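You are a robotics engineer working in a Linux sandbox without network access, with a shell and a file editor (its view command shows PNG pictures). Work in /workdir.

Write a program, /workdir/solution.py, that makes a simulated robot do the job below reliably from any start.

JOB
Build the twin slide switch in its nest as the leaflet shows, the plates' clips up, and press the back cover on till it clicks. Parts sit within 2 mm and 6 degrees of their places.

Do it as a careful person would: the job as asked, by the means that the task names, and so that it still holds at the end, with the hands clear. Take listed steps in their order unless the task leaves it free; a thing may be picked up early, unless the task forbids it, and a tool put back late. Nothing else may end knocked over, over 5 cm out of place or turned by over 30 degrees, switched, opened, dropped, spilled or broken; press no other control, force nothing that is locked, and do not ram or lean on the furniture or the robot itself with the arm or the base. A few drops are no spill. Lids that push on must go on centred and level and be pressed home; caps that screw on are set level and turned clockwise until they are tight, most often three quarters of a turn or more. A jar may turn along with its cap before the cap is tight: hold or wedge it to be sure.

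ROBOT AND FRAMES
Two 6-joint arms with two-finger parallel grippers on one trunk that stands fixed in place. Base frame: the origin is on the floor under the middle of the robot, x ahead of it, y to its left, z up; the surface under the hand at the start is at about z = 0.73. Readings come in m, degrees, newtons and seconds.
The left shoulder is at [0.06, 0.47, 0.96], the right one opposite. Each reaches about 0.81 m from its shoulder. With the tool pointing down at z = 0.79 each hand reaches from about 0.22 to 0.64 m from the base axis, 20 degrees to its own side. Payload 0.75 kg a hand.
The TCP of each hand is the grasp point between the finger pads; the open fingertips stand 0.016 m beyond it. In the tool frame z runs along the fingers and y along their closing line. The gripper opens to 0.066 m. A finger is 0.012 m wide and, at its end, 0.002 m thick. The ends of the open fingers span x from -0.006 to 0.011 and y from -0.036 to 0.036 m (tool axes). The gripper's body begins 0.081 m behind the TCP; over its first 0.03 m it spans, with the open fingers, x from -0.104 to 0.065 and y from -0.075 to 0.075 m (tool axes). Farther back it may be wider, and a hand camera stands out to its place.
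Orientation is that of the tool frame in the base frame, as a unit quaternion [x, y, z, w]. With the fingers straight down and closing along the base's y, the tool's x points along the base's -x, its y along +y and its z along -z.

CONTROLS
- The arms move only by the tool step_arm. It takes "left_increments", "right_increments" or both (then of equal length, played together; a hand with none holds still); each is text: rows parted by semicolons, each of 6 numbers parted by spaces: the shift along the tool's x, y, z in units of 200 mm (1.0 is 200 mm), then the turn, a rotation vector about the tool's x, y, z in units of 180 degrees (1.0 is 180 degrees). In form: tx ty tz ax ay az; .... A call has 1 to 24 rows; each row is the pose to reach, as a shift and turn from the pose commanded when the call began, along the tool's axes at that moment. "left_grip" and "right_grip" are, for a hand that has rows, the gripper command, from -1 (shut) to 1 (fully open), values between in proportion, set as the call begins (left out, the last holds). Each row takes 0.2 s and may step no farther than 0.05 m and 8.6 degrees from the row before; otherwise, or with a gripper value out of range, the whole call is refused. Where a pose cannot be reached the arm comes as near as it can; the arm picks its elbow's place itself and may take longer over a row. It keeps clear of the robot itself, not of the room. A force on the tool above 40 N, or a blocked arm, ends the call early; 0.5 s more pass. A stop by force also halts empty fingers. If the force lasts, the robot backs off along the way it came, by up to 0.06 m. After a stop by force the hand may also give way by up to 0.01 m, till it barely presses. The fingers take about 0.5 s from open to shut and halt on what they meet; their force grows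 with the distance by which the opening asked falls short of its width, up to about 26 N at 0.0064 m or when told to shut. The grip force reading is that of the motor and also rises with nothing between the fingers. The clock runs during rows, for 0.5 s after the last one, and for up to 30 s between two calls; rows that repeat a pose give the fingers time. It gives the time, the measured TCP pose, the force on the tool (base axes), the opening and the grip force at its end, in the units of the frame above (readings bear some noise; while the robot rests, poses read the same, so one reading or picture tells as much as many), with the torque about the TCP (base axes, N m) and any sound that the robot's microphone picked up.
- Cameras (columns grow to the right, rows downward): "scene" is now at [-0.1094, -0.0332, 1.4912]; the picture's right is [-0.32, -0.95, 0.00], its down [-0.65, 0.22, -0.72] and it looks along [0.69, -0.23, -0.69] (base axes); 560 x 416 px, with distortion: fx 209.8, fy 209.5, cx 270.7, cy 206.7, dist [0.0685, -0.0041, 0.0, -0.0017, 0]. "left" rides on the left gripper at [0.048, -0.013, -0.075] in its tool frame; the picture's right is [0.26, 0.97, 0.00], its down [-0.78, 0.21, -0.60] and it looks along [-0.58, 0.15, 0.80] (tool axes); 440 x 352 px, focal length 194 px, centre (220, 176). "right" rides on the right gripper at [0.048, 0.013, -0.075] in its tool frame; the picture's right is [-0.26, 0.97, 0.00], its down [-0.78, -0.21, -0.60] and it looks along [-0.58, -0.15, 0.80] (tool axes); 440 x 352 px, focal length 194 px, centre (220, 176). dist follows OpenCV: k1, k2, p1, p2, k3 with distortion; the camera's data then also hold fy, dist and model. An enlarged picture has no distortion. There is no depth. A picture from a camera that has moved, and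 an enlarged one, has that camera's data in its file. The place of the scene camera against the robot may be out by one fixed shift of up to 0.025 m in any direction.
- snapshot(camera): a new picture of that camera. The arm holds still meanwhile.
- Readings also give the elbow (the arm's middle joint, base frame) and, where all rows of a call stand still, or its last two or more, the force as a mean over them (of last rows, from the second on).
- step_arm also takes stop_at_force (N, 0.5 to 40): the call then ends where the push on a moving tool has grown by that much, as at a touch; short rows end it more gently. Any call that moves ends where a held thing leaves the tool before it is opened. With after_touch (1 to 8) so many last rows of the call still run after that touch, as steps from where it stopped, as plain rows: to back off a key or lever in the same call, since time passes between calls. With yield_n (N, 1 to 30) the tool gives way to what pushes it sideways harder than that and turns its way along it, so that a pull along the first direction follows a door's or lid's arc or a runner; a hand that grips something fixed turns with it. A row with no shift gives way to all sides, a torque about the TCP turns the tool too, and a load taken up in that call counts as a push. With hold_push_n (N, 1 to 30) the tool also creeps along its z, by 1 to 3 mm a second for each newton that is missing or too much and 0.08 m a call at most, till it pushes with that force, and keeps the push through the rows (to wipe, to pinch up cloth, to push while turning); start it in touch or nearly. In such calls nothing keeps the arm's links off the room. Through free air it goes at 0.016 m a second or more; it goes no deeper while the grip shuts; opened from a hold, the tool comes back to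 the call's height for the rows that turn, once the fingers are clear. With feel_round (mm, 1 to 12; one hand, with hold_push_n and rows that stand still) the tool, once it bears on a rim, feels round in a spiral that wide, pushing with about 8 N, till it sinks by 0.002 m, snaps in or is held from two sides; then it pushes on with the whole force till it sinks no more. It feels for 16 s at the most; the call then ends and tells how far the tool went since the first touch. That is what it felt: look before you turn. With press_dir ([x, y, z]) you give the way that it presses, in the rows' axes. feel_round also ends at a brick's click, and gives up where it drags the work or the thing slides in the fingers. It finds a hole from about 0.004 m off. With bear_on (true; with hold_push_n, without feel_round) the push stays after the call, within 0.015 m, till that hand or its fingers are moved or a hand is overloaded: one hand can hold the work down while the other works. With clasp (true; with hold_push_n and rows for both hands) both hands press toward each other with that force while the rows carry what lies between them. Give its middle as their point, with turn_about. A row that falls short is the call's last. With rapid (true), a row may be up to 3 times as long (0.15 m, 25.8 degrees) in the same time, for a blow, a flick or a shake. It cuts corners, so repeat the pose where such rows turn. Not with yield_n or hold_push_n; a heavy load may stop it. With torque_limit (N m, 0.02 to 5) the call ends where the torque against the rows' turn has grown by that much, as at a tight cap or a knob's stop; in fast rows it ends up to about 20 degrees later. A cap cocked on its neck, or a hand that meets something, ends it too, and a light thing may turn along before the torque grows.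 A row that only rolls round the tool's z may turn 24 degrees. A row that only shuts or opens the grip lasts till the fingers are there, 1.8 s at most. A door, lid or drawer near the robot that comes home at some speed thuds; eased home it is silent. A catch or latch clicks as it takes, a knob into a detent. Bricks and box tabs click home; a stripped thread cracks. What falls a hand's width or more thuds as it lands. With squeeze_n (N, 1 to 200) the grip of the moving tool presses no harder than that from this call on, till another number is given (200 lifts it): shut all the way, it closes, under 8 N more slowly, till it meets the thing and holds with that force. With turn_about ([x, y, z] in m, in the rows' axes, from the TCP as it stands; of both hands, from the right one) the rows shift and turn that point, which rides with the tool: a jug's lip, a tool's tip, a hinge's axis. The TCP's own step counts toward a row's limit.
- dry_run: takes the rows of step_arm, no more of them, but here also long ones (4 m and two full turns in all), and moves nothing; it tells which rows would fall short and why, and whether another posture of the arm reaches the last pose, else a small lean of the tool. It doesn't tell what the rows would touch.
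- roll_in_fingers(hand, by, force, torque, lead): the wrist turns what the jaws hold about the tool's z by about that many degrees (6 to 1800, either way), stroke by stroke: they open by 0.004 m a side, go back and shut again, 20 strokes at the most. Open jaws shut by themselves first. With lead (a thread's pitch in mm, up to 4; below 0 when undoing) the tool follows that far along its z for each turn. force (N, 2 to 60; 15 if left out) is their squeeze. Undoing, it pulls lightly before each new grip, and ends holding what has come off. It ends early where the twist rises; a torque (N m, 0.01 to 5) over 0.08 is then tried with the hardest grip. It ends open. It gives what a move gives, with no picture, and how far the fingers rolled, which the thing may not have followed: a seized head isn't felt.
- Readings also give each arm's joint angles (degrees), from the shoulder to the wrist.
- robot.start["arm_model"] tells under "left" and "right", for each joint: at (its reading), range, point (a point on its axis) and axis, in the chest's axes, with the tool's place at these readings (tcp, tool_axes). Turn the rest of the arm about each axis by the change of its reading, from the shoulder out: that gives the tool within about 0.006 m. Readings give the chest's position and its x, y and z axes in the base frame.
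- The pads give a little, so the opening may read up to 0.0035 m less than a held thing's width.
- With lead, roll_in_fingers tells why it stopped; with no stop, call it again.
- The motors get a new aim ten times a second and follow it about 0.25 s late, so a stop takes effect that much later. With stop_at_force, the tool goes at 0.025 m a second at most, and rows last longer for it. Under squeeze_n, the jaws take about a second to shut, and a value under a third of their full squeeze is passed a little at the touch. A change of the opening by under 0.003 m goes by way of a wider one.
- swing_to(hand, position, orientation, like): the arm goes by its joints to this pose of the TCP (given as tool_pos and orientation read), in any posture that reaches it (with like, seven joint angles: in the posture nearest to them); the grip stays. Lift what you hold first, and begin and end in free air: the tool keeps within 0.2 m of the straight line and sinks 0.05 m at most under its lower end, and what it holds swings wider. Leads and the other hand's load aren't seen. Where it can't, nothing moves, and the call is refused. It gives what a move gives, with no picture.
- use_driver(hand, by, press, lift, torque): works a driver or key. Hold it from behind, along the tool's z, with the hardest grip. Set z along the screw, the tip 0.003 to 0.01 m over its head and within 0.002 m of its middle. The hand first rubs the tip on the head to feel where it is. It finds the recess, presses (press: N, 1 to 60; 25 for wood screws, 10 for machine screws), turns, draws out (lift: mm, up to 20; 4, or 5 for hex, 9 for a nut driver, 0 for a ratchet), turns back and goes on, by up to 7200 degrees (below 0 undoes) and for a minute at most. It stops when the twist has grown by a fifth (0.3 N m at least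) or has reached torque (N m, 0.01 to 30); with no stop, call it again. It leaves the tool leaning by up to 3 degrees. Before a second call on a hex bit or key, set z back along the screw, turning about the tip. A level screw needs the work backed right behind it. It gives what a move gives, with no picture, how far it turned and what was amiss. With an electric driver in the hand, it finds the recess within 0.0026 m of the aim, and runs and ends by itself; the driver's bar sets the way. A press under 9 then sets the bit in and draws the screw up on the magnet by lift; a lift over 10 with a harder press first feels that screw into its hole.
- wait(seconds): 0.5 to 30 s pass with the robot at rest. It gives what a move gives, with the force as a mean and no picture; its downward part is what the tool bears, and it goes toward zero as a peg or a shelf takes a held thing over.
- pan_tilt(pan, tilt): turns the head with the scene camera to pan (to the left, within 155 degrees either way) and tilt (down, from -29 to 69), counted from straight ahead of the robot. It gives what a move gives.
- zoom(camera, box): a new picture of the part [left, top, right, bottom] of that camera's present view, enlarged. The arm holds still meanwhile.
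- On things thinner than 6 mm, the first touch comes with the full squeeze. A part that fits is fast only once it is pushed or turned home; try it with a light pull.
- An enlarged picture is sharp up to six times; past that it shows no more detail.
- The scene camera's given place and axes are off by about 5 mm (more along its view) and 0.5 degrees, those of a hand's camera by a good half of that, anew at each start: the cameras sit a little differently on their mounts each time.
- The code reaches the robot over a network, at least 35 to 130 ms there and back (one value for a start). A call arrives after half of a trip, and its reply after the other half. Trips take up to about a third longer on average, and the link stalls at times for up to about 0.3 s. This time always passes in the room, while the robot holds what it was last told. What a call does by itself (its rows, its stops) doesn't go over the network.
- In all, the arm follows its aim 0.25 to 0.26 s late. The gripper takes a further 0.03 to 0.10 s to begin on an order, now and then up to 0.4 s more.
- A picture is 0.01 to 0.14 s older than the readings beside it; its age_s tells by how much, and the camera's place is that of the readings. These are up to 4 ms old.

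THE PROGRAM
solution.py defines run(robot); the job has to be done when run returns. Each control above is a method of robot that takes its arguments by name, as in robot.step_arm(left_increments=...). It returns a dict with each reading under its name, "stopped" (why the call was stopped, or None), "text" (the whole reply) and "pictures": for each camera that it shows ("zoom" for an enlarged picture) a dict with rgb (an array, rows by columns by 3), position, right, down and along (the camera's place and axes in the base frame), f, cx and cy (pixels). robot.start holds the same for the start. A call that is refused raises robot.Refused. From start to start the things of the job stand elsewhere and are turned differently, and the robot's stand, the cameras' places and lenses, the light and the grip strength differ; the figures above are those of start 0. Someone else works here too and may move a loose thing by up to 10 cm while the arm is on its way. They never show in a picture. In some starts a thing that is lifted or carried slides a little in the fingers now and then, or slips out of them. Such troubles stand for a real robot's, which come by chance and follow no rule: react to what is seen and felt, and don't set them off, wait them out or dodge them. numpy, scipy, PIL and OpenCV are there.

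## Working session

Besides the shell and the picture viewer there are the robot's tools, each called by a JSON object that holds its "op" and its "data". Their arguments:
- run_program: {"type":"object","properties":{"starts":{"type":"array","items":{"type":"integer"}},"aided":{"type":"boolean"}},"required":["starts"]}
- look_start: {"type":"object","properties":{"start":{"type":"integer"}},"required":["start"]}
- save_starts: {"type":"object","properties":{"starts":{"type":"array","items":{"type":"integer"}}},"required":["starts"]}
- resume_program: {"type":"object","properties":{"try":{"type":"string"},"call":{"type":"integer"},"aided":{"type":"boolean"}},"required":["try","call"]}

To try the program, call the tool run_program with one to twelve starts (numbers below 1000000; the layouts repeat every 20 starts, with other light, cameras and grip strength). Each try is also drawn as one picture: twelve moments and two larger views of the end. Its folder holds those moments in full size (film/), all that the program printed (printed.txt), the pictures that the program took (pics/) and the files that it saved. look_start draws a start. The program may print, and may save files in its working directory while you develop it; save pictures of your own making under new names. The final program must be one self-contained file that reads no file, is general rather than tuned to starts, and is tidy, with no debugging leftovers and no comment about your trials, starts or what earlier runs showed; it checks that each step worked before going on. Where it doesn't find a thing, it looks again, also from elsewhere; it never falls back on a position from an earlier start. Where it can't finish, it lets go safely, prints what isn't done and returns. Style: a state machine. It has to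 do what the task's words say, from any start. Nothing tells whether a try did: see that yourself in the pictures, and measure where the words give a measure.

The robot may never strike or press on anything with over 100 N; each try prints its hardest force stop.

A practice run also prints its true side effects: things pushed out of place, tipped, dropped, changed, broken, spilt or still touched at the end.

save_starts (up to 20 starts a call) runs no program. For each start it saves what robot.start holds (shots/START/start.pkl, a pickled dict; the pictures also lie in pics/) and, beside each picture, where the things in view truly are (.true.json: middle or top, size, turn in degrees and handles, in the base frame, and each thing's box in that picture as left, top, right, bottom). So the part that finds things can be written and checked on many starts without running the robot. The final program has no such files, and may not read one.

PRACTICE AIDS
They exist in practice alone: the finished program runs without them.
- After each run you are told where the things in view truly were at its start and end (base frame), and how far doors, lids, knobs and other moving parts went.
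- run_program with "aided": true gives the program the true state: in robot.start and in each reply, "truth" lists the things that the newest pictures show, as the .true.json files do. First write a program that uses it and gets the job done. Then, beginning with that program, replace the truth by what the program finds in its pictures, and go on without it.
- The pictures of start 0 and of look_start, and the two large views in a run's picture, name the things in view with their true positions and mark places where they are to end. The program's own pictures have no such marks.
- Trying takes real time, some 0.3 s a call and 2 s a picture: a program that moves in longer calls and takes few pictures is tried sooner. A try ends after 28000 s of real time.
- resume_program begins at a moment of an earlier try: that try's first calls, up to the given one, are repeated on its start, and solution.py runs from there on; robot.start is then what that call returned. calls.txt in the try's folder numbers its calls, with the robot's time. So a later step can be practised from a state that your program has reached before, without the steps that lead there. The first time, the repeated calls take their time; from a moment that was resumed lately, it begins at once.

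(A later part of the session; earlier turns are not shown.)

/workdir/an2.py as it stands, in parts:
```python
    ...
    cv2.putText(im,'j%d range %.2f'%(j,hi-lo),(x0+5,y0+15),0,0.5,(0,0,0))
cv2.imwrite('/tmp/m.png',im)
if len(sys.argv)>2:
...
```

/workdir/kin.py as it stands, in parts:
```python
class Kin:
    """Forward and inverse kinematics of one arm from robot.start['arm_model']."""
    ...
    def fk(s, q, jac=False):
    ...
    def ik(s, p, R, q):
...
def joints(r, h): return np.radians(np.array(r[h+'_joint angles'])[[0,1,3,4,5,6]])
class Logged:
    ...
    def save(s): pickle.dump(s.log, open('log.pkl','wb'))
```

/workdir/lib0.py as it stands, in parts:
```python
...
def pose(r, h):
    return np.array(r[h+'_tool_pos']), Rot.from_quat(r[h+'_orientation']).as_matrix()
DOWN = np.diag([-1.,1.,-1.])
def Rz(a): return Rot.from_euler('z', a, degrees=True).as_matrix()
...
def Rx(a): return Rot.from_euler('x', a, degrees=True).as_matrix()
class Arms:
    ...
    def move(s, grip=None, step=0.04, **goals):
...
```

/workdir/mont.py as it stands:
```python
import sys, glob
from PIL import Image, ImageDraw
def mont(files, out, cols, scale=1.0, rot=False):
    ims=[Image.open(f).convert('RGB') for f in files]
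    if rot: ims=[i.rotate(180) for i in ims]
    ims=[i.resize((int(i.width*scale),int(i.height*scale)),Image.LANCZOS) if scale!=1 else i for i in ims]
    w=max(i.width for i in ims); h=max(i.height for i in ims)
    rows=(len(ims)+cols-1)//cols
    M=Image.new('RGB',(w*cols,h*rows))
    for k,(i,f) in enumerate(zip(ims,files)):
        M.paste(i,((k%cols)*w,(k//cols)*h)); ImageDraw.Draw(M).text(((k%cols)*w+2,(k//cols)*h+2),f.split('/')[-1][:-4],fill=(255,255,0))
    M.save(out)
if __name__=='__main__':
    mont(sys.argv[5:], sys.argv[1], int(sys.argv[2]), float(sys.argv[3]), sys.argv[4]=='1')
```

```bash
cd /workdir; cat > an3.py <<'EOF'
exec(open('lib0.py').read()); exec(open('kin.py').read())
import sys
np.set_printoptions(precision=2, suppress=True, linewidth=200)
L = pickle.load(open(sys.argv[1]+'/log.pkl','rb'))
K = Kin(L[0][2],'left')
cmd=None; prev=None; i=0
for name,kw,r in L:
    if name=='swing_to':
        cmd=(np.array(kw['position']),Rot.from_quat(kw['orientation']).as_matrix())
    if cmd is None or 'left_tool_pos' not in r: continue
    if name=='step_arm':
        row=np.array(kw['left_increments'].split(';')[-1].split(),float)
        cmd=(cmd[0]+cmd[1]@row[:3]*0.2, cmd[1]@Rot.from_rotvec(row[3:]*np.pi).as_matrix())
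        p,R=pose(r,'left')
        if prev is not None and 12<=i<42:
            d=prev[1].T@(p-prev[0])*1000; w=np.degrees(Rot.from_matrix(prev[1].T@R).as_rotvec())
            print(i,'cmd',row[:3]*200,row[3:]*180,'got',d,w)
        prev=(p,R)
    i+=1
print(L[30][2]['text'][:300])
EOF
python3 an3.py runs/008_start0
```

```text
12 cmd [ 2.09 -2.6  -4.42] [0.61 0.35 0.28] got [ 1.38 -2.77 -2.11] [0.4  0.24 0.08]
13 cmd [ 2.08 -2.63 -4.42] [0.61 0.35 0.28] got [ 2.28 -3.05 -4.87] [0.73 0.33 0.55]
14 cmd [ 2.08 -2.66 -4.42] [0.62 0.35 0.28] got [ 0.86 -1.53 -2.08] [ 0.25  0.25 -0.03]
15 cmd [ 2.07 -2.69 -4.42] [0.62 0.35 0.28] got [ 1.61 -2.6  -3.21] [0.39 0.22 0.15]
16 cmd [ 2.06 -2.72 -4.42] [0.62 0.34 0.28] got [ 3.31 -2.96 -5.98] [1.09 0.51 0.37]
17 cmd [ 2.05 -2.75 -4.42] [0.62 0.34 0.28] got [ 0.82 -2.7  -3.54] [0.27 0.33 0.3 ]
18 cmd [ 2.05 -2.78 -4.42] [0.62 0.34 0.28] got [ 2.23 -2.13 -3.52] [0.61 0.16 0.28]
19 cmd [ 2.04 -2.81 -4.42] [0.62 0.34 0.28] got [ 2.92 -3.73 -6.63] [0.82 0.59 0.48]
20 cmd [ 2.03 -2.84 -4.42] [0.63 0.33 0.28] got [ 1.24 -2.11 -3.09] [0.64 0.31 0.12]
21 cmd [ 2.02 -2.86 -4.42] [0.63 0.33 0.27] got [ 1.36 -3.57 -3.6 ] [ 0.64 -0.06  0.54]
22 cmd [ 2.01 -2.89 -4.42] [0.63 0.33 0.27] got [ 2.27 -2.05 -5.54] [ 0.43  0.39 -0.09]
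23 cmd [ 2.01 -2.92 -4.42] [0.63 0.32 0.27] got [ 2.69 -3.62 -5.68] [1.   0.6  0.43]
24 cmd [ 2.   -2.95 -4.42] [0.63 0.32 0.27] got [ 2.47 -1.86 -3.46] [0.43 0.34 0.32]
25 cmd [-2.01  3.01  4.37] [-0.63 -0.32 -0.27] got [-0.32 -0.87 -1.04] [ 0.08 -0.19 -0.39]
26 cmd [-2.02  2.98  4.37] [-0.63 -0.32 -0.27] got [ 0.26 -0.22 -0.09] [ 0.1   0.09 -0.07]
27 cmd [-2.03  2.95  4.38] [-0.63 -0.33 -0.27] got [-1.35  2.84  2.08] [-0.33 -0.19 -0.06]
28 cmd [-2.03  2.92  4.38] [-0.63 -0.33 -0.27] got [0.75 1.5  0.29] [-0.38 -0.06 -0.16]
29 cmd [-2.04  2.89  4.38] [-0.63 -0.33 -0.28] got [0.85 0.98 0.06] [-0.2   0.39 -0.22]
30 cmd [-2.05  2.86  4.38] [-0.62 -0.34 -0.28] got [-0.33  0.91 -0.  ] [-0.32 -0.16 -0.06]
31 cmd [-2.06  2.84  4.38] [-0.62 -0.34 -0.28] got [-1.95  4.33  5.71] [-0.82 -0.59 -0.48]
32 cmd [-2.07  2.81  4.38] [-0.62 -0.34 -0.28] got [-2.2   2.09  2.86] [-0.46 -0.17 -0.17]
33 cmd [-2.07  2.78  4.38] [-0.62 -0.34 -0.28] got [-1.74  2.31  4.37] [-0.65 -0.08 -0.46]
34 cmd [-2.08  2.75  4.38] [-0.62 -0.35 -0.28] got [-1.33  3.11  3.13] [-0.46 -0.49 -0.17]
35 cmd [-2.09  2.72  4.38] [-0.62 -0.35 -0.28] got [-3.36  3.55  5.78] [-0.73 -0.51 -0.47]
36 cmd [-2.1   2.69  4.38] [-0.61 -0.35 -0.28] got [-1.76  3.14  4.87] [-0.78 -0.34 -0.23]
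37 cmd [-2.1   2.66  4.38] [-0.61 -0.35 -0.28] got [-1.44  1.38  2.56] [-0.46 -0.15 -0.17]
38 cmd [-2.11  2.63  4.38] [-0.61 -0.36 -0.28] got [-1.43  3.03  4.43] [-0.52 -0.43 -0.27]
39 cmd [-2.12  2.6   4.38] [-0.61 -0.36 -0.28] got [-3.62  3.04  5.23] [-0.7  -0.57 -0.22]
40 cmd [-2.13  2.57  4.38] [-0.61 -0.36 -0.28] got [-1.49  2.15  3.7 ] [-0.53 -0.24 -0.26]
41 cmd [-2.13  2.54  4.38] [-0.6  -0.36 -0.29] got [-3.22  3.74  6.69] [-0.91 -0.65 -0.42]
2.67 times; it has an f, cx and cy of its own
```

```bash
cd /workdir; cat >> lib0.py <<'EOF'
def rows_to(cmd, poses):
    p0, R0 = cmd
    return '; '.join(' '.join('%.7f' % v for v in np.r_[R0.T@(p-p0)/0.2, Rot.from_matrix(R0.T@R).as_rotvec()/np.pi]) for p,R in poses)
EOF
cat lib0.py kin.py > solution.py; cat >> solution.py <<'EOF'
def run(robot):
    robot = Logged(robot)
    try: go(robot)
    finally: robot.save()
def go(robot):
    A = Arms(robot)
    global print
    print = lambda *a: None
    r = A.move(right=([0.25,-0.42,1.0],DOWN))
    R = Rx(-22)@Rz(90)@DOWN
    P = np.array([0.47,0.02,0.85])
    r = robot.swing_to(hand='left', position=list(P), orientation=list(Rot.from_matrix(R).as_quat()))
    K = Kin(robot.start,'left')
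    q0 = K.ik(P,R,joints(r,'left'))
    st = np.radians([0.1,0.35,0.2,0.15,0.15,0.15])
    q = q0.copy()
    for sg,n,fr in ((1,6,[1]),(-1,18,[.4,.7,.9,1]),(1,18,[.4,.7,.9,1]),(-1,18,[1,1,1]),(1,18,[1,1,1]),(-1,18,[.2,.4,.6,.75,.87,.95,1,1]),(1,18,[.2,.4,.6,.75,.87,.95,1,1])):
        for k in range(n):
            robot.step_arm(left_increments=rows_to(K.fk(q),[K.fk(q+sg*st*f) for f in fr]))
            q = q + sg*st
EOF
```

```text
(no output)
```

{"op": "run_program", "data": {"starts": [0]}}

```text
start 0: the program ran to its end; ended at 181 s after 116 calls; force stops 0; side effects: none; picture: runs/009_start0/film.png
truly, at the start (base frame, m): slide switch frame middle [0.368, 0.173, 0.74], turned 2.0 degrees; green slider middle [0.574, 0.241, 0.738], turned -120.0 degrees; red slider middle [0.54, 0.102, 0.742], turned 35.0 degrees; staked switch plate middle [0.484, -0.096, 0.742], turned -77.0 degrees; terminal block middle [0.473, 0.142, 0.739], turned -177.0 degrees; staked switch plate middle [0.519, -0.105, 0.746], turned -90.0 degrees; terminal block middle [0.592, -0.293, 0.739], turned 67.0 degrees; back cover middle [0.3, -0.075, 0.742], turned -18.0 degrees; nest insert middle [0.465, -0.395, 0.737], turned -94.0 degrees; leaflet middle [0.73, -0.033, 0.863], turned -95.0 degrees; guide pillar middle [0.65, -0.34, 0.78], turned -90.0 degrees
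truly, at the end (base frame, m): slide switch frame middle [0.368, 0.173, 0.74], turned 2.0 degrees; green slider middle [0.574, 0.241, 0.738], turned -120.0 degrees; red slider middle [0.54, 0.102, 0.742], turned 35.0 degrees; staked switch plate middle [0.484, -0.096, 0.742], turned -77.0 degrees; terminal block middle [0.473, 0.142, 0.739], turned -177.0 degrees; staked switch plate middle [0.519, -0.105, 0.746], turned -90.0 degrees; terminal block middle [0.592, -0.293, 0.739], turned 67.0 degrees; back cover middle [0.3, -0.075, 0.742], turned -18.0 degrees; leaflet middle [0.73, -0.033, 0.863], turned -95.0 degrees; nest insert middle [0.465, -0.395, 0.737], turned -94.0 degrees; guide pillar middle [0.65, -0.34, 0.78], turned -90.0 degrees; guide pillar middle [0.65, -0.38, 0.78], turned -90.0 degrees
```

```bash
cd /workdir; sed -i 's/^cv2.imwrite/im2=np.full((600,1200,3),255,np.uint8)\nfor j in range(6):\n    x0=(j%2)*600; y0=(j\/\/2)*200; d=out[:,j]-out[:,6+j]; lo,hi=d.min(),d.max()\n    pts=np.stack([x0+10+np.arange(len(d))*580\/len(d), y0+190-(d-lo)\/(hi-lo)*170],1)\n    cv2.polylines(im2,[(pts*16).astype(np.int32)],False,(0,0,0),1,cv2.LINE_AA,4); cv2.putText(im2,"j%d cmd-q %.2f..%.2f"%(j,lo,hi),(x0+5,y0+15),0,0.5,(0,0,255))\nim=im2\ncv2.imwrite/' an2.py; python3 an2.py runs/009_start0
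```

```text
(no output)
```

View /tmp/m.png

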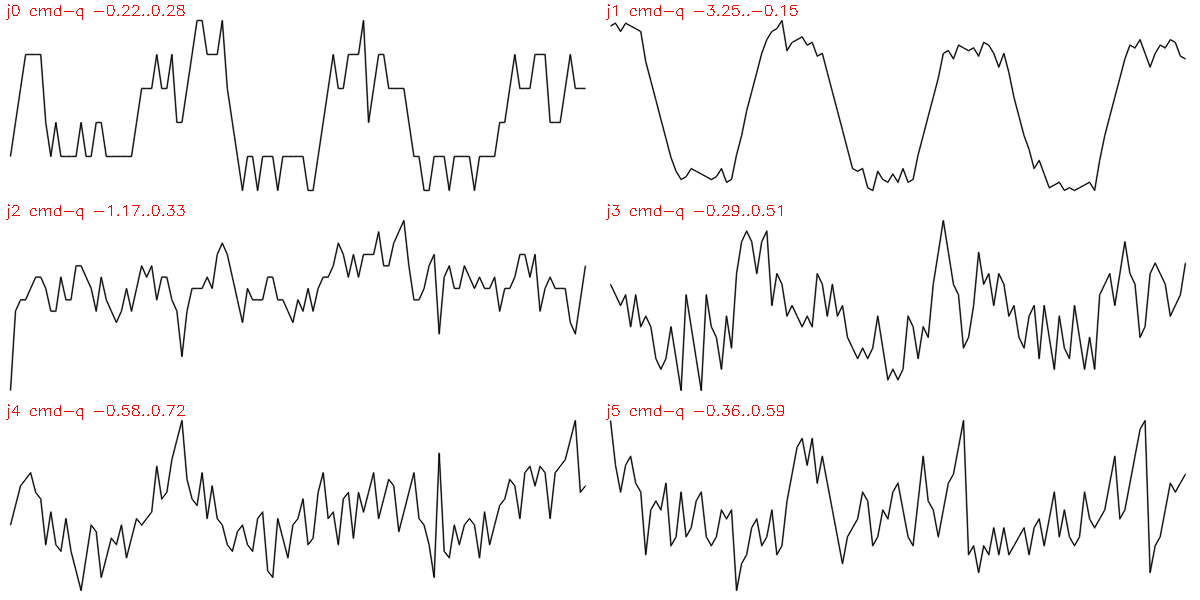

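```bash
cd /workdir; cat lib0.py kin.py > solution.py; cat >> solution.py <<'EOF'
def run(robot):
    robot = Logged(robot)
    try: go(robot)
    finally: robot.save()
def go(robot):
    A = Arms(robot)
    global print
    print = lambda *a: None
    r = A.move(right=([0.25,-0.42,1.0],DOWN))
    R = Rx(-22)@Rz(90)@DOWN
    P = np.array([0.47,0.02,0.85])
    r = robot.swing_to(hand='left', position=list(P), orientation=list(Rot.from_matrix(R).as_quat()))
    K = Kin(robot.start,'left')
    def go(P2,R2):
        nonlocal P,R
        robot.step_arm(left_increments=rows_to((P,R),[(P2,R2)])); P,R=P2,R2
    for k in range(24): go(P+[0,0,-0.0004],R)
    for k in range(24): go(P+[-0.0003,-0.0003,0],R)
    for k in range(24): go(P,R@Rz(0.1))
    for j,d in ((4,0.08),(3,0.08),(0,-0.03)):
      for k in range(24):
        q=K.ik(P,R,joints(r,'left')); q[j]+=np.radians(d); go(*K.fk(q))
EOF
cat > an4.py <<'EOF'
exec(open('lib0.py').read()); exec(open('kin.py').read())
import sys, cv2
np.set_printoptions(precision=2, suppress=True, linewidth=200)
L = pickle.load(open(sys.argv[1]+'/log.pkl','rb'))
K = Kin(L[0][2],'left')
cmd=None; out=[]
for name,kw,r in L:
    if name=='swing_to':
        cmd=(np.array(kw['position']),Rot.from_quat(kw['orientation']).as_matrix()); c0=cmd
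    if cmd is None or 'left_tool_pos' not in r: continue
    if name=='step_arm':
        row=np.array(kw['left_increments'].split(';')[-1].split(),float)
        cmd=(cmd[0]+cmd[1]@row[:3]*0.2, cmd[1]@Rot.from_rotvec(row[3:]*np.pi).as_matrix())
    p,R=pose(r,'left'); q=joints(r,'left')
    f=lambda p,R:np.r_[(p-c0[0])*1000,np.degrees(Rot.from_matrix(c0[1].T@R).as_rotvec())]
    out.append(np.r_[f(*cmd),np.degrees(K.ik(*cmd,q)),f(p,R),np.degrees(q)])
out=np.array(out)
im=np.full((900,1400,3),255,np.uint8)
for j in range(12):
    x0=(j//6)*700; y0=(j%6)*150
    c=out[:,j]; m=out[:,12+j]; lo=min(c.min(),m.min()); hi=max(c.max(),m.max())
    for arr,col in ((c,(0,0,0)),(m,(0,0,255))):
        pts=np.stack([x0+10+np.arange(len(c))*680/len(c), y0+145-(arr-lo)/(hi-lo)*140],1)
        cv2.polylines(im,[(pts*16).astype(np.int32)],False,col,1,cv2.LINE_AA,4)
    cv2.putText(im,'%s range %.2f'%('x y z rx ry rz j0 j1 j2 j3 j4 j5'.split()[j],hi-lo),(x0+300,y0+15),0,0.5,(255,0,0))
cv2.imwrite('/tmp/m.png',im)
EOF
```

```text
(no output)
```

{"op": "run_program", "data": {"starts": [0]}}

```text
start 0: the program ran to its end; ended at 119 s after 146 calls; force stops 0; side effects: none; picture: runs/010_start0/film.png
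truly, at the start (base frame, m): slide switch frame middle [0.368, 0.173, 0.74], turned 2.0 degrees; green slider middle [0.574, 0.241, 0.738], turned -120.0 degrees; red slider middle [0.54, 0.102, 0.742], turned 35.0 degrees; staked switch plate middle [0.484, -0.096, 0.742], turned -77.0 degrees; terminal block middle [0.473, 0.142, 0.739], turned -177.0 degrees; staked switch plate middle [0.519, -0.105, 0.746], turned -90.0 degrees; terminal block middle [0.592, -0.293, 0.739], turned 67.0 degrees; back cover middle [0.3, -0.075, 0.742], turned -18.0 degrees; nest insert middle [0.465, -0.395, 0.737], turned -94.0 degrees; leaflet middle [0.73, -0.033, 0.863], turned -95.0 degrees; guide pillar middle [0.65, -0.34, 0.78], turned -90.0 degrees
truly, at the end (base frame, m): slide switch frame middle [0.368, 0.173, 0.74], turned 2.0 degrees; green slider middle [0.574, 0.241, 0.738], turned -120.0 degrees; red slider middle [0.54, 0.102, 0.742], turned 35.0 degrees; staked switch plate middle [0.484, -0.096, 0.742], turned -77.0 degrees; terminal block middle [0.473, 0.142, 0.739], turned -177.0 degrees; staked switch plate middle [0.519, -0.105, 0.746], turned -90.0 degrees; terminal block middle [0.592, -0.293, 0.739], turned 67.0 degrees; back cover middle [0.3, -0.075, 0.742], turned -18.0 degrees; leaflet middle [0.73, -0.033, 0.863], turned -95.0 degrees; nest insert middle [0.465, -0.395, 0.737], turned -94.0 degrees; guide pillar middle [0.65, -0.34, 0.78], turned -90.0 degrees; guide pillar middle [0.65, -0.38, 0.78], turned -90.0 degrees
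```

```bash
cd /workdir; python3 an4.py runs/010_start0
```

```text
(no output)
```

View /tmp/m.png

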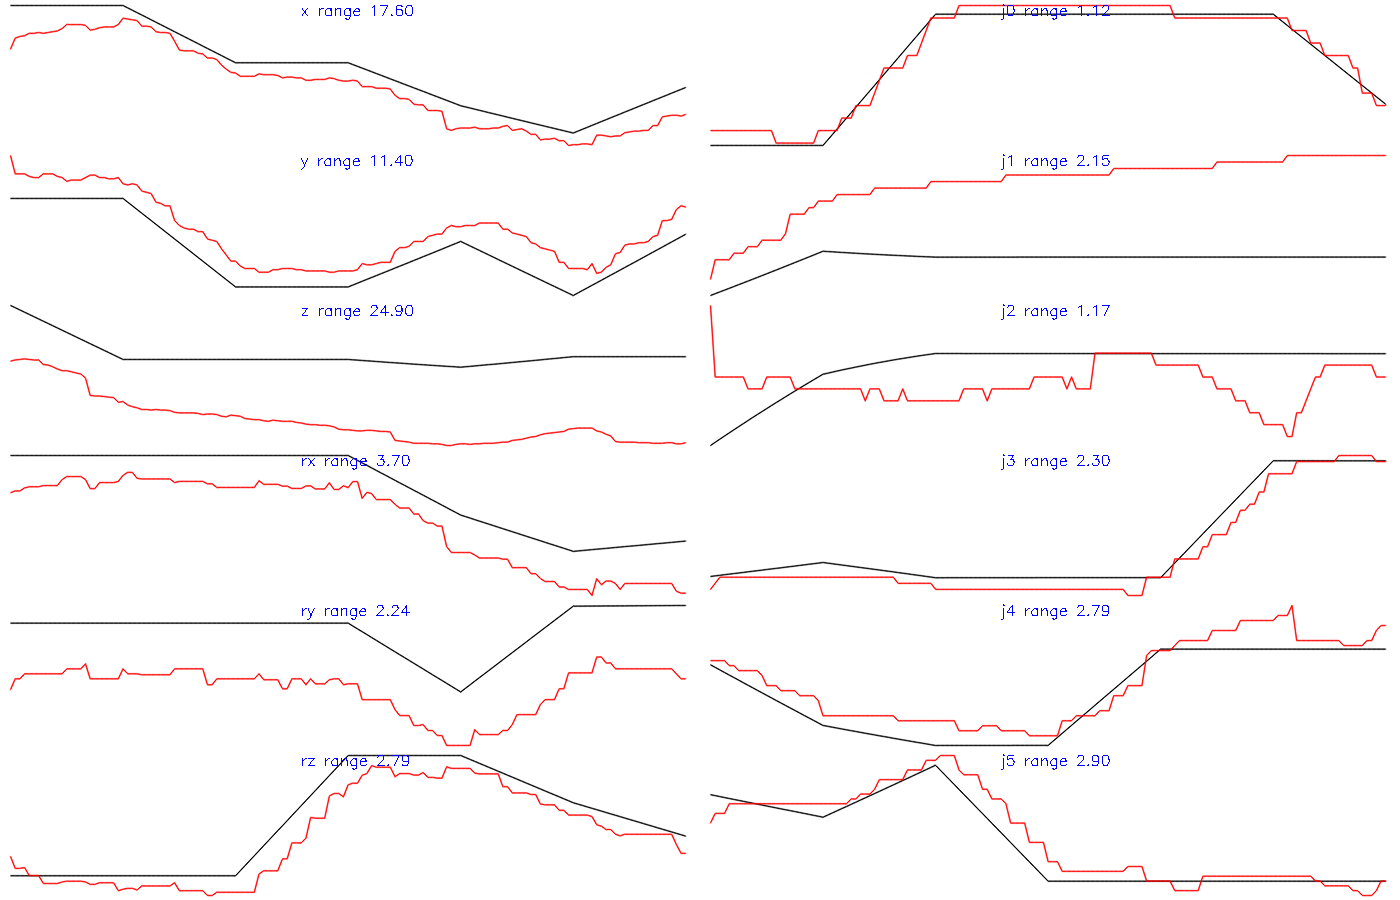

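```bash
cd /workdir
cat > k2.py <<'EOF'
import numpy as np, pickle
from scipy.spatial.transform import Rotation as Rot
DOWN = np.diag([-1., 1., -1.])
def Rv(v): return Rot.from_rotvec(v).as_matrix()
def logR(R): return Rot.from_matrix(R).as_rotvec()
def rx(a): c,s=np.cos(a),np.sin(a); return np.array([[1,0,0],[0,c,-s],[0,s,c]])
def ry(a): c,s=np.cos(a),np.sin(a); return np.array([[c,0,s],[0,1,0],[-s,0,c]])
def rz(a): c,s=np.cos(a),np.sin(a); return np.array([[c,-s,0],[s,c,0],[0,0,1]])
D=np.pi/180
def SE(R=np.eye(3), p=(0,0,0)):
    T=np.eye(4); T[:3,:3]=R; T[:3,3]=p; return T
def inv(T): return SE(T[:3,:3].T, -T[:3,:3].T@T[:3,3])
def tf(T,P): return np.asarray(P,float)@T[:3,:3].T+T[:3,3]
class Kin:
    def __init__(s, start, h):
        m = start['arm_model'][h]; pt = np.array(m['point'])
        s.S = pt[1] + start['chest position']
        s.L = [np.linalg.norm(pt[3]-pt[1]), np.linalg.norm(pt[5]-pt[3]), np.linalg.norm(np.array(m['tcp'])-pt[5])]
        u = pt[3]-pt[1]; s.bend = np.arctan2(np.hypot(u[0],u[1]),u[2]) - m['at'][1]*D
        s.sign = np.array([1,1,1,1,1,1.]) if h=='right' else np.array([-1,1,1,-1,1,-1.])
    def fk(s,q):
        a,b = q[1]+s.bend, q[1]+q[2]
        R = rz(q[0])@ry(b)@rz(q[3])@ry(q[4])@rz(q[5])
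        w = rz(q[0])@[s.L[0]*np.sin(a)+s.L[1]*np.sin(b),0,s.L[0]*np.cos(a)+s.L[1]*np.cos(b)]
        return SE(R, s.S+w+s.L[2]*R[:,2])
    def ik(s,T):
        w = T[:3,3]-s.L[2]*T[:3,2]-s.S
        d = np.linalg.norm(w); c=(d*d-s.L[0]**2-s.L[1]**2)/(2*s.L[0]*s.L[1])
        if abs(c)>=1: return None
        e = np.arccos(c); q0=np.arctan2(w[1],w[0])
        a = np.arctan2(np.hypot(w[0],w[1]),w[2]) - np.arctan2(s.L[1]*np.sin(e), s.L[0]+s.L[1]*c)
        M = (rz(q0)@ry(a+e)).T@T[:3,:3]
        return np.array([q0,a-s.bend,e+s.bend,np.arctan2(M[1,2],M[0,2]),np.arccos(np.clip(M[2,2],-1,1)),np.arctan2(M[2,1],-M[2,0])])
    def read(s,r,h): return np.array(r[h+'_joint angles'])[[0,1,3,4,5,6]]*D*s.sign
def tool(r,h): return SE(Rot.from_quat(r[h+'_orientation']).as_matrix(), r[h+'_tool_pos'])
def rows_to(T0,Ts):
    out=[]
    for T in Ts:
        E=inv(T0)@T
        out.append(' '.join('%.7f'%v for v in np.r_[E[:3,3]/0.2, logR(E[:3,:3])/np.pi]))
    return '; '.join(out)
class Logged:
    def __init__(s, robot):
        s._r = robot; s.log = [('start', {}, {k:v for k,v in robot.start.items() if k!='pictures'})]; s.start = robot.start; s.Refused = robot.Refused
    def __getattr__(s, name):
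        def f(**kw):
            r = getattr(s._r, name)(**kw)
            s.log.append((name, kw, {k:v for k,v in r.items() if k!='pictures'}))
            return r
        return f
    def save(s): pickle.dump(s.log, open('log.pkl','wb'))
class Arm:
    def __init__(s,robot,h):
        s.robot=robot; s.h=h; s.K=Kin(robot.start,h); s.r=robot.start
        T=tool(s.r,h); T[2,3]+=0.01
        s.r=robot.swing_to(hand=h,position=list(T[:3,3]),orientation=list(Rot.from_matrix(T[:3,:3]).as_quat()))
        s.q=s.K.ik(T)
        p=robot.start['pictures'][h]
        s.cam=inv(tool(robot.start,h))@SE(np.stack([p['right'],p['down'],p['along']],1),p['position']); s.f=p['f']
    def play(s,qs,**kw):
        for i in range(0,len(qs),24):
            s.r=s.robot.step_arm(**{s.h+'_increments':rows_to(s.K.fk(s.q),[s.K.fk(q) for q in qs[i:i+24]])},**kw)
            s.q=qs[i:i+24][-1]
    def line(s,a,b):
        n=1
        while True:
            Ts=[s.K.fk(a+(b-a)*k/n) for k in range(n+1)]
            if all(np.linalg.norm(A[:3,3]-B[:3,3])<0.045 and np.linalg.norm(logR(A[:3,:3].T@B[:3,:3]))<8*D for A,B in zip(Ts,Ts[1:])): break
            n+=1
        return [a+(b-a)*k/n for k in range(1,n+1)]
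    def go(s,q,lift=0.,**kw):
        up=np.array([0,-lift,0,0,0,0])*D
        s.play(s.line(s.q,s.q+up)+s.line(s.q+up,q+up)+s.line(q+up,q) if lift else s.line(s.q,q),**kw)
    def zoom(s,P,half):
        c=tf(inv(tool(s.r,s.h)@s.cam),P); u=220+s.f*c[0]/c[2]; v=176+s.f*c[1]/c[2]
        w=max(half*s.f/c[2],37); h=w*0.8
        u=np.clip(u,w,440-w); v=np.clip(v,h,352-h)
        return s.robot.zoom(camera=s.h,box=[int(u-w),int(v-h),int(u+w),int(v+h)])
EOF
python3 - <<'EOF'
exec(open('/workdir/k2.py').read())
np.set_printoptions(precision=3, suppress=True, linewidth=200)
L=pickle.load(open('/workdir/runs/010_start0/log.pkl','rb'))
for h in('left','right'):
    K=Kin(L[0][2],h); print(K.L,K.bend/D,K.S)
    for n,k,r in L[0:140:45]:
        print((K.ik(tool(r,h))-K.read(r,h))/D, (K.fk(K.read(r,h))-tool(r,h))[:3,3]*1000)
EOF
cp k2.py solution.py; cat >> solution.py <<'EOF'
def run(robot):
    robot = Logged(robot)
    try: go(robot)
    finally: robot.save()
def go(robot):
    L=Arm(robot,'left'); R=Arm(robot,'right')
    R.go(R.K.ik(SE(DOWN,[0.25,-0.45,1.0])))
    things=[('nest',[0.49,0.2,0.745],0.085),('frame',[.605,.277,.74],0.06),('green',[.466,.36,.742],0.036),('cover',[.386,.135,.742],0.065),('term',[.576,.13,.739],0.04),('plate',[.519,.095,.746],0.035),('rack',[.495,.095,.74],0.07),('holder',[.49,.45,.74],0.08)]
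    for name,P,half in things:
        az0=np.arctan2(P[1]-0.47,P[0]-0.06)/D
        for az,tilt in ((0,-12),(-70,-30),(0,-35),(70,-30),(150,15),(150,-20))[:6 if name in('nest','frame','green','plate') else 4]:
            Rt=rz((az+az0)*D)@ry(tilt*D)@DOWN
            for dist in ([0.06] if half<0.062 else [0.09]):
                T=SE(Rt,np.array(P)-Rt@[0.02,0,dist])
                q=L.K.ik(T)
                if q is None or q[2]<25*D or abs(q[5])>170*D or q[4]>120*D or abs(q[3])>100*D: print('skip',name,az); continue
                L.go(q,lift=5)
                L.r=robot.wait(seconds=0.5)
                L.zoom(P,half); print(name,len(robot.log)-1,end='; ')
    for g in (1,0.3,-0.4,-1):
        L.go(L.K.ik(SE(DOWN,[0.35,0.3,0.92])),left_grip=g); L.r=robot.wait(seconds=1); print(L.r['left_finger_gap'],end=' ')
        robot.snapshot(camera='left'); robot.zoom(camera='left',box=[110,70,330,246])
EOF
```

```text
[np.float64(0.30585566857588237), np.float64(0.2999636811349001), np.float64(0.19971564785965068)] 11.233951991812358 [0.06 0.47 0.96]
[-0.092 -0.043  0.115  0.095 -0.11  -0.101] [0.333 0.125 0.286]
[-0.052  0.082 -0.122  0.178  0.21  -0.256] [ 0.401 -0.174  0.467]
[-0.01   0.048 -0.151  0.035  0.154 -0.04 ] [ 0.002  0.116 -0.236]
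[-0.033 -0.048 -0.023  0.093 -0.099 -0.159] [-0.347  0.352 -0.591]
[np.float64(0.30585965735938436), np.float64(0.30009013645903126), np.float64(0.1997156478596507)] 11.217735148784056 [ 0.06 -0.47  0.96]
[ 0.018  0.003  0.105  0.012 -0.074  0.103] [ 0.224 -0.008  0.572]
[-0.021  0.005  0.041 -0.011 -0.042  0.062] [-0.002  0.112  0.228]
[-0.041 -0.011  0.088 -0.055 -0.123  0.033] [-0.122  0.311  0.419]
[ 0.031 -0.042  0.097 -0.085 -0.114  0.111] [0.01  0.194 0.362]
```

{"op": "run_program", "data": {"starts": [11,31], "aided": true}}

```text
start 11: the program ran to its end; ended at 200 s after 128 calls; force stops 0; side effects: none; picture: runs/011_start11/film.png
truly, at the start (base frame, m): slide switch frame middle [0.605, 0.277, 0.74], turned 93.0 degrees; green slider middle [0.466, 0.36, 0.742], turned 162.0 degrees; red slider middle [0.423, 0.305, 0.742], turned -78.0 degrees; staked switch plate middle [0.483, 0.083, 0.743], turned -99.0 degrees; terminal block middle [0.542, -0.146, 0.739], turned -124.0 degrees; staked switch plate middle [0.519, 0.095, 0.746], turned -90.0 degrees; terminal block middle [0.576, 0.13, 0.739], turned -85.0 degrees; back cover middle [0.386, 0.135, 0.742], turned 35.0 degrees; nest insert middle [0.465, -0.195, 0.737], turned -94.0 degrees
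truly, at the end (base frame, m): slide switch frame middle [0.605, 0.277, 0.74], turned 93.0 degrees; green slider middle [0.466, 0.36, 0.742], turned 162.0 degrees; red slider middle [0.423, 0.305, 0.742], turned -78.0 degrees; staked switch plate middle [0.483, 0.083, 0.743], turned -99.0 degrees; terminal block middle [0.542, -0.146, 0.739], turned -124.0 degrees; staked switch plate middle [0.519, 0.095, 0.746], turned -90.0 degrees; terminal block middle [0.576, 0.13, 0.739], turned -85.0 degrees; back cover middle [0.386, 0.135, 0.742], turned 35.0 degrees; die spring middle [0.46, -0.495, 0.752], turned -90.0 degrees; die spring middle [0.46, -0.56, 0.752], turned -90.0 degrees; punch plate middle [0.56, -0.535, 0.743], turned -87.0 degrees; nest insert middle [0.465, -0.195, 0.737], turned -94.0 degrees; leaflet middle [0.772, 0.304, 0.863], turned -87.0 degrees
nest 6; nest 9; nest 12; nest 15; nest 18; nest 21; frame 24; frame 27; frame 30; frame 33; frame 36; skip frame 150
green 39; green 42; skip green 0
green 45; green 48; green 51; cover 55; cover 58; cover 61; cover 64; term 67; term 70; term 73; term 76; plate 79; plate 82; plate 85; plate 88; plate 91; skip plate 150
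rack 94; rack 97; rack 100; rack 103; holder 106; holder 109; skip holder 0
holder 112; 0.066 0.0431 0.0199 0.0001

start 31: the program ran to its end; ended at 201 s after 128 calls; force stops 0; side effects: none; picture: runs/011_start31/film.png
truly, at the start (base frame, m): slide switch frame middle [0.605, 0.277, 0.74], turned 93.0 degrees; green slider middle [0.466, 0.36, 0.742], turned 162.0 degrees; red slider middle [0.423, 0.305, 0.742], turned -78.0 degrees; staked switch plate middle [0.483, 0.083, 0.743], turned -99.0 degrees; terminal block middle [0.542, -0.146, 0.739], turned -124.0 degrees; staked switch plate middle [0.519, 0.095, 0.746], turned -90.0 degrees; terminal block middle [0.576, 0.13, 0.739], turned -85.0 degrees; back cover middle [0.386, 0.135, 0.742], turned 35.0 degrees; nest insert middle [0.465, -0.195, 0.737], turned -94.0 degrees; guide pillar middle [0.65, -0.14, 0.78], turned -90.0 degrees; guide pillar middle [0.65, -0.18, 0.78], turned -90.0 degrees; staking punch middle [0.65, -0.22, 0.758], turned -90.0 degrees; staking punch middle [0.65, -0.26, 0.758], turned -90.0 degrees
truly, at the end (base frame, m): slide switch frame middle [0.605, 0.277, 0.74], turned 93.0 degrees; green slider middle [0.466, 0.36, 0.742], turned 162.0 degrees; red slider middle [0.406, 0.379, 0.743], turned -78.0 degrees; staked switch plate middle [0.483, 0.083, 0.743], turned -99.0 degrees; terminal block middle [0.542, -0.146, 0.739], turned -124.0 degrees; staked switch plate middle [0.519, 0.095, 0.746], turned -90.0 degrees; terminal block middle [0.576, 0.13, 0.739], turned -85.0 degrees; back cover middle [0.386, 0.135, 0.742], turned 35.0 degrees; die spring middle [0.46, -0.495, 0.752], turned -90.0 degrees; die spring middle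 [0.46, -0.56, 0.752], turned -90.0 degrees; punch plate middle [0.56, -0.535, 0.743], turned -87.0 degrees; nest insert middle [0.465, -0.195, 0.737], turned -94.0 degrees; leaflet middle [0.772, 0.304, 0.863], turned -87.0 degrees
nest 6; nest 9; nest 12; nest 15; nest 18; nest 21; frame 24; frame 27; frame 30; frame 33; frame 36; skip frame 150
green 39; green 42; skip green 0
green 45; green 48; green 51; cover 55; cover 58; cover 61; cover 64; term 67; term 70; term 73; term 76; plate 79; plate 82; plate 85; plate 88; plate 91; skip plate 150
rack 94; rack 97; rack 100; rack 103; holder 106; holder 109; skip holder 0
holder 112; 0.0661 0.0427 0.0198 0.0001
```

```bash
cd /workdir; python3 mont.py /tmp/m.png 4 0.9 0 $(for k in 006 012 018 021 024 027 030 036 042 048 058 064; do echo runs/011_start11/pics/${k}_zoom.png; done);  python3 mont.py /tmp/m2.png 4 0.9 0 $(for k in 024 070 079 088; do echo runs/011_start31/pics/${k}_zoom.png; done) $(for k in 070 079 088 097; do echo runs/011_start11/pics/${k}_zoom.png; done) runs/011_start11/pics/1{15,19,23,27}_left.png
```

```text
Traceback (most recent call last):
  File "/workdir/mont.py", line 14, in <module>
    mont(sys.argv[5:], sys.argv[1], int(sys.argv[2]), float(sys.argv[3]), sys.argv[4]=='1')
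    ~~~~^^^^^^^^^^^^^^^^^^^^^^^^^^^^^^^^^^^^^^^^^^^^^^^^^^^^^^^^^^^^^^^^^^^^^^^^^^^^^^^^^^^
  File "/workdir/mont.py", line 4, in mont
    ims=[Image.open(f).convert('RGB') for f in files]
         ~~~~~~~~~~^^^
    fp = builtins.open(filename, "rb")
FileNotFoundError: [Errno 2] No such file or directory: 'runs/011_start11/pics/006_zoom.png'
Traceback (most recent call last):
  File "/workdir/mont.py", line 14, in <module>
    mont(sys.argv[5:], sys.argv[1], int(sys.argv[2]), float(sys.argv[3]), sys.argv[4]=='1')
    ~~~~^^^^^^^^^^^^^^^^^^^^^^^^^^^^^^^^^^^^^^^^^^^^^^^^^^^^^^^^^^^^^^^^^^^^^^^^^^^^^^^^^^^
  File "/workdir/mont.py", line 4, in mont
    ims=[Image.open(f).convert('RGB') for f in files]
         ~~~~~~~~~~^^^
FileNotFoundError: [Errno 2] No such file or directory: 'runs/011_start31/pics/024_zoom.png'
```

View /tmp/m.png

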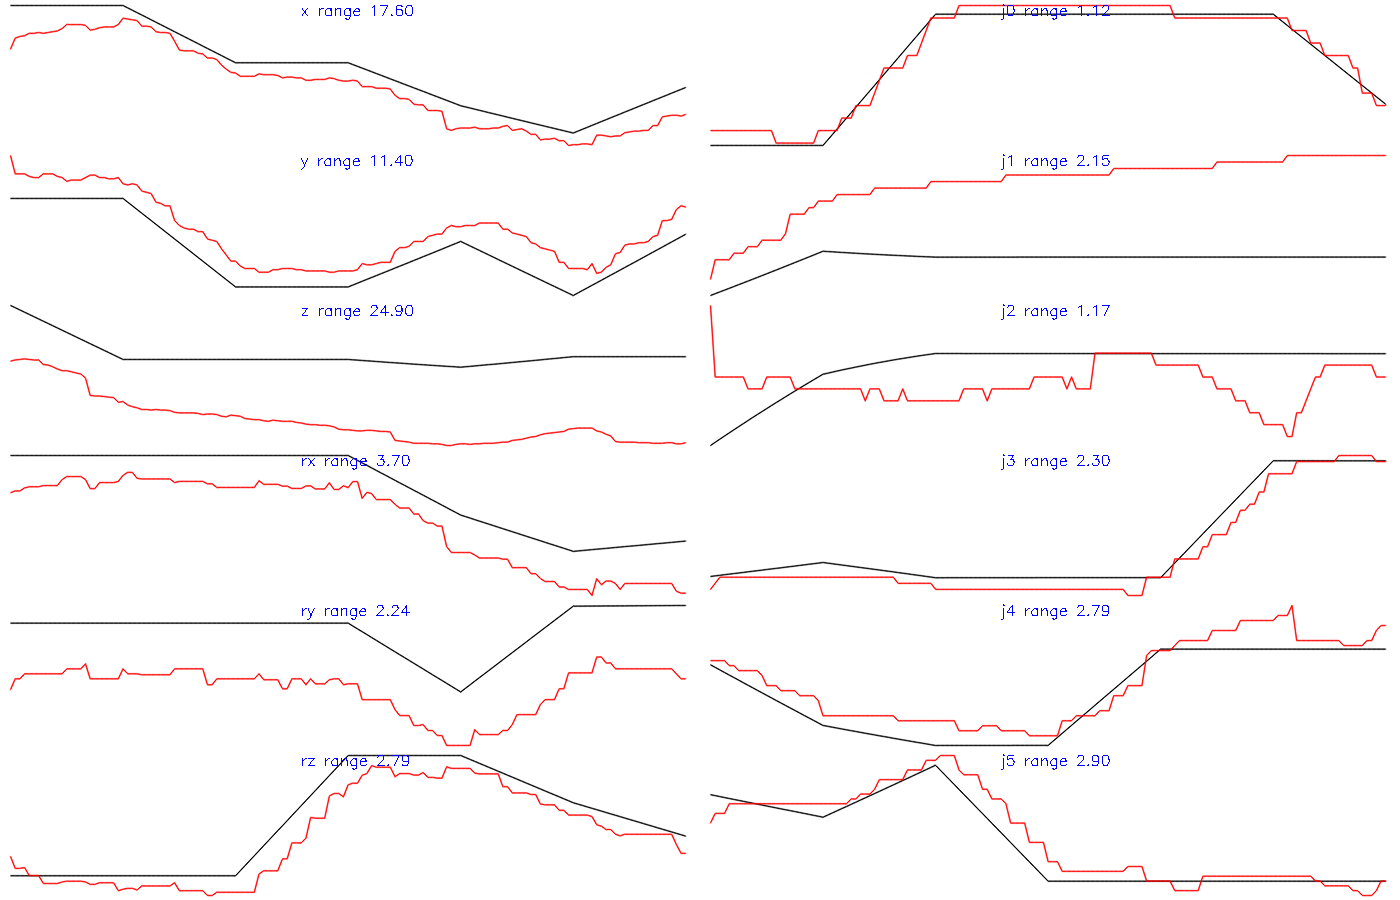

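View /tmp/m2.png

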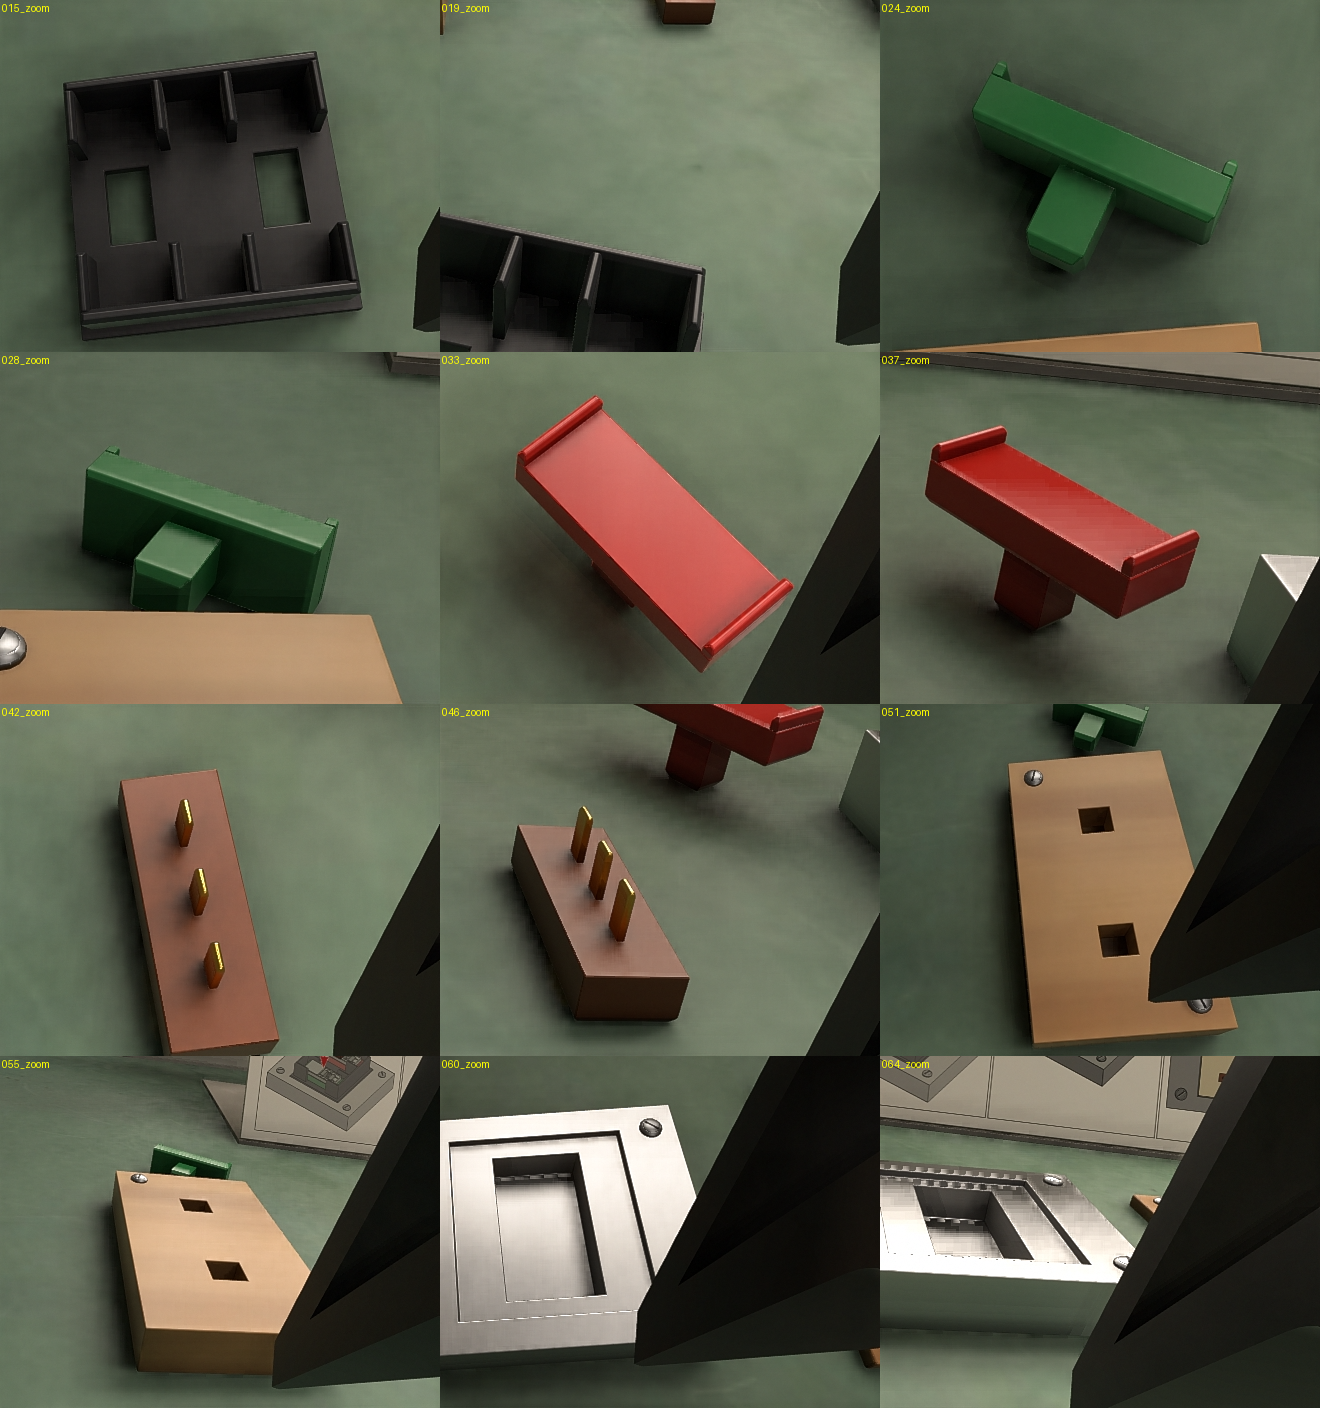

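```bash
cd /workdir; rm /tmp/m.png /tmp/m2.png; ls runs/011_start11/pics/*.png | xargs -n1 basename | tr '\n' ' '; python3 - <<'EOF'
from mont import mont
import glob
z=sorted(glob.glob('runs/011_start11/pics/*zoom.png')); y=sorted(glob.glob('runs/011_start31/pics/*zoom.png')); l=sorted(glob.glob('runs/011_start11/pics/*left.png'))
mont([z[i] for i in (0,2,4,5,6,7,8,10,12,14,17,19)],'/tmp/m.png',4,0.9)
mont([y[i] for i in (6,21,24,27)]+[z[i] for i in (21,24,27,30)]+l[1:],'/tmp/m2.png',4,0.9)
EOF
```

```text
000_left.png 000_right.png 000_scene.png 007_zoom.png 011_zoom.png 014_zoom.png 018_zoom.png 022_zoom.png 025_zoom.png 029_zoom.png 033_zoom.png 037_zoom.png 041_zoom.png 045_zoom.png 049_zoom.png 053_zoom.png 057_zoom.png 061_zoom.png 064_zoom.png 069_zoom.png 073_zoom.png 077_zoom.png 080_zoom.png 084_zoom.png 088_zoom.png 091_zoom.png 095_zoom.png 098_zoom.png 102_zoom.png 105_zoom.png 109_zoom.png 112_zoom.png 116_zoom.png 119_zoom.png 123_zoom.png 126_zoom.png 130_zoom.png 133_zoom.png 137_zoom.png 140_left.png 141_zoom.png 144_left.png 145_zoom.png 149_left.png 150_zoom.png 153_left.png 154_zoom.png 
```

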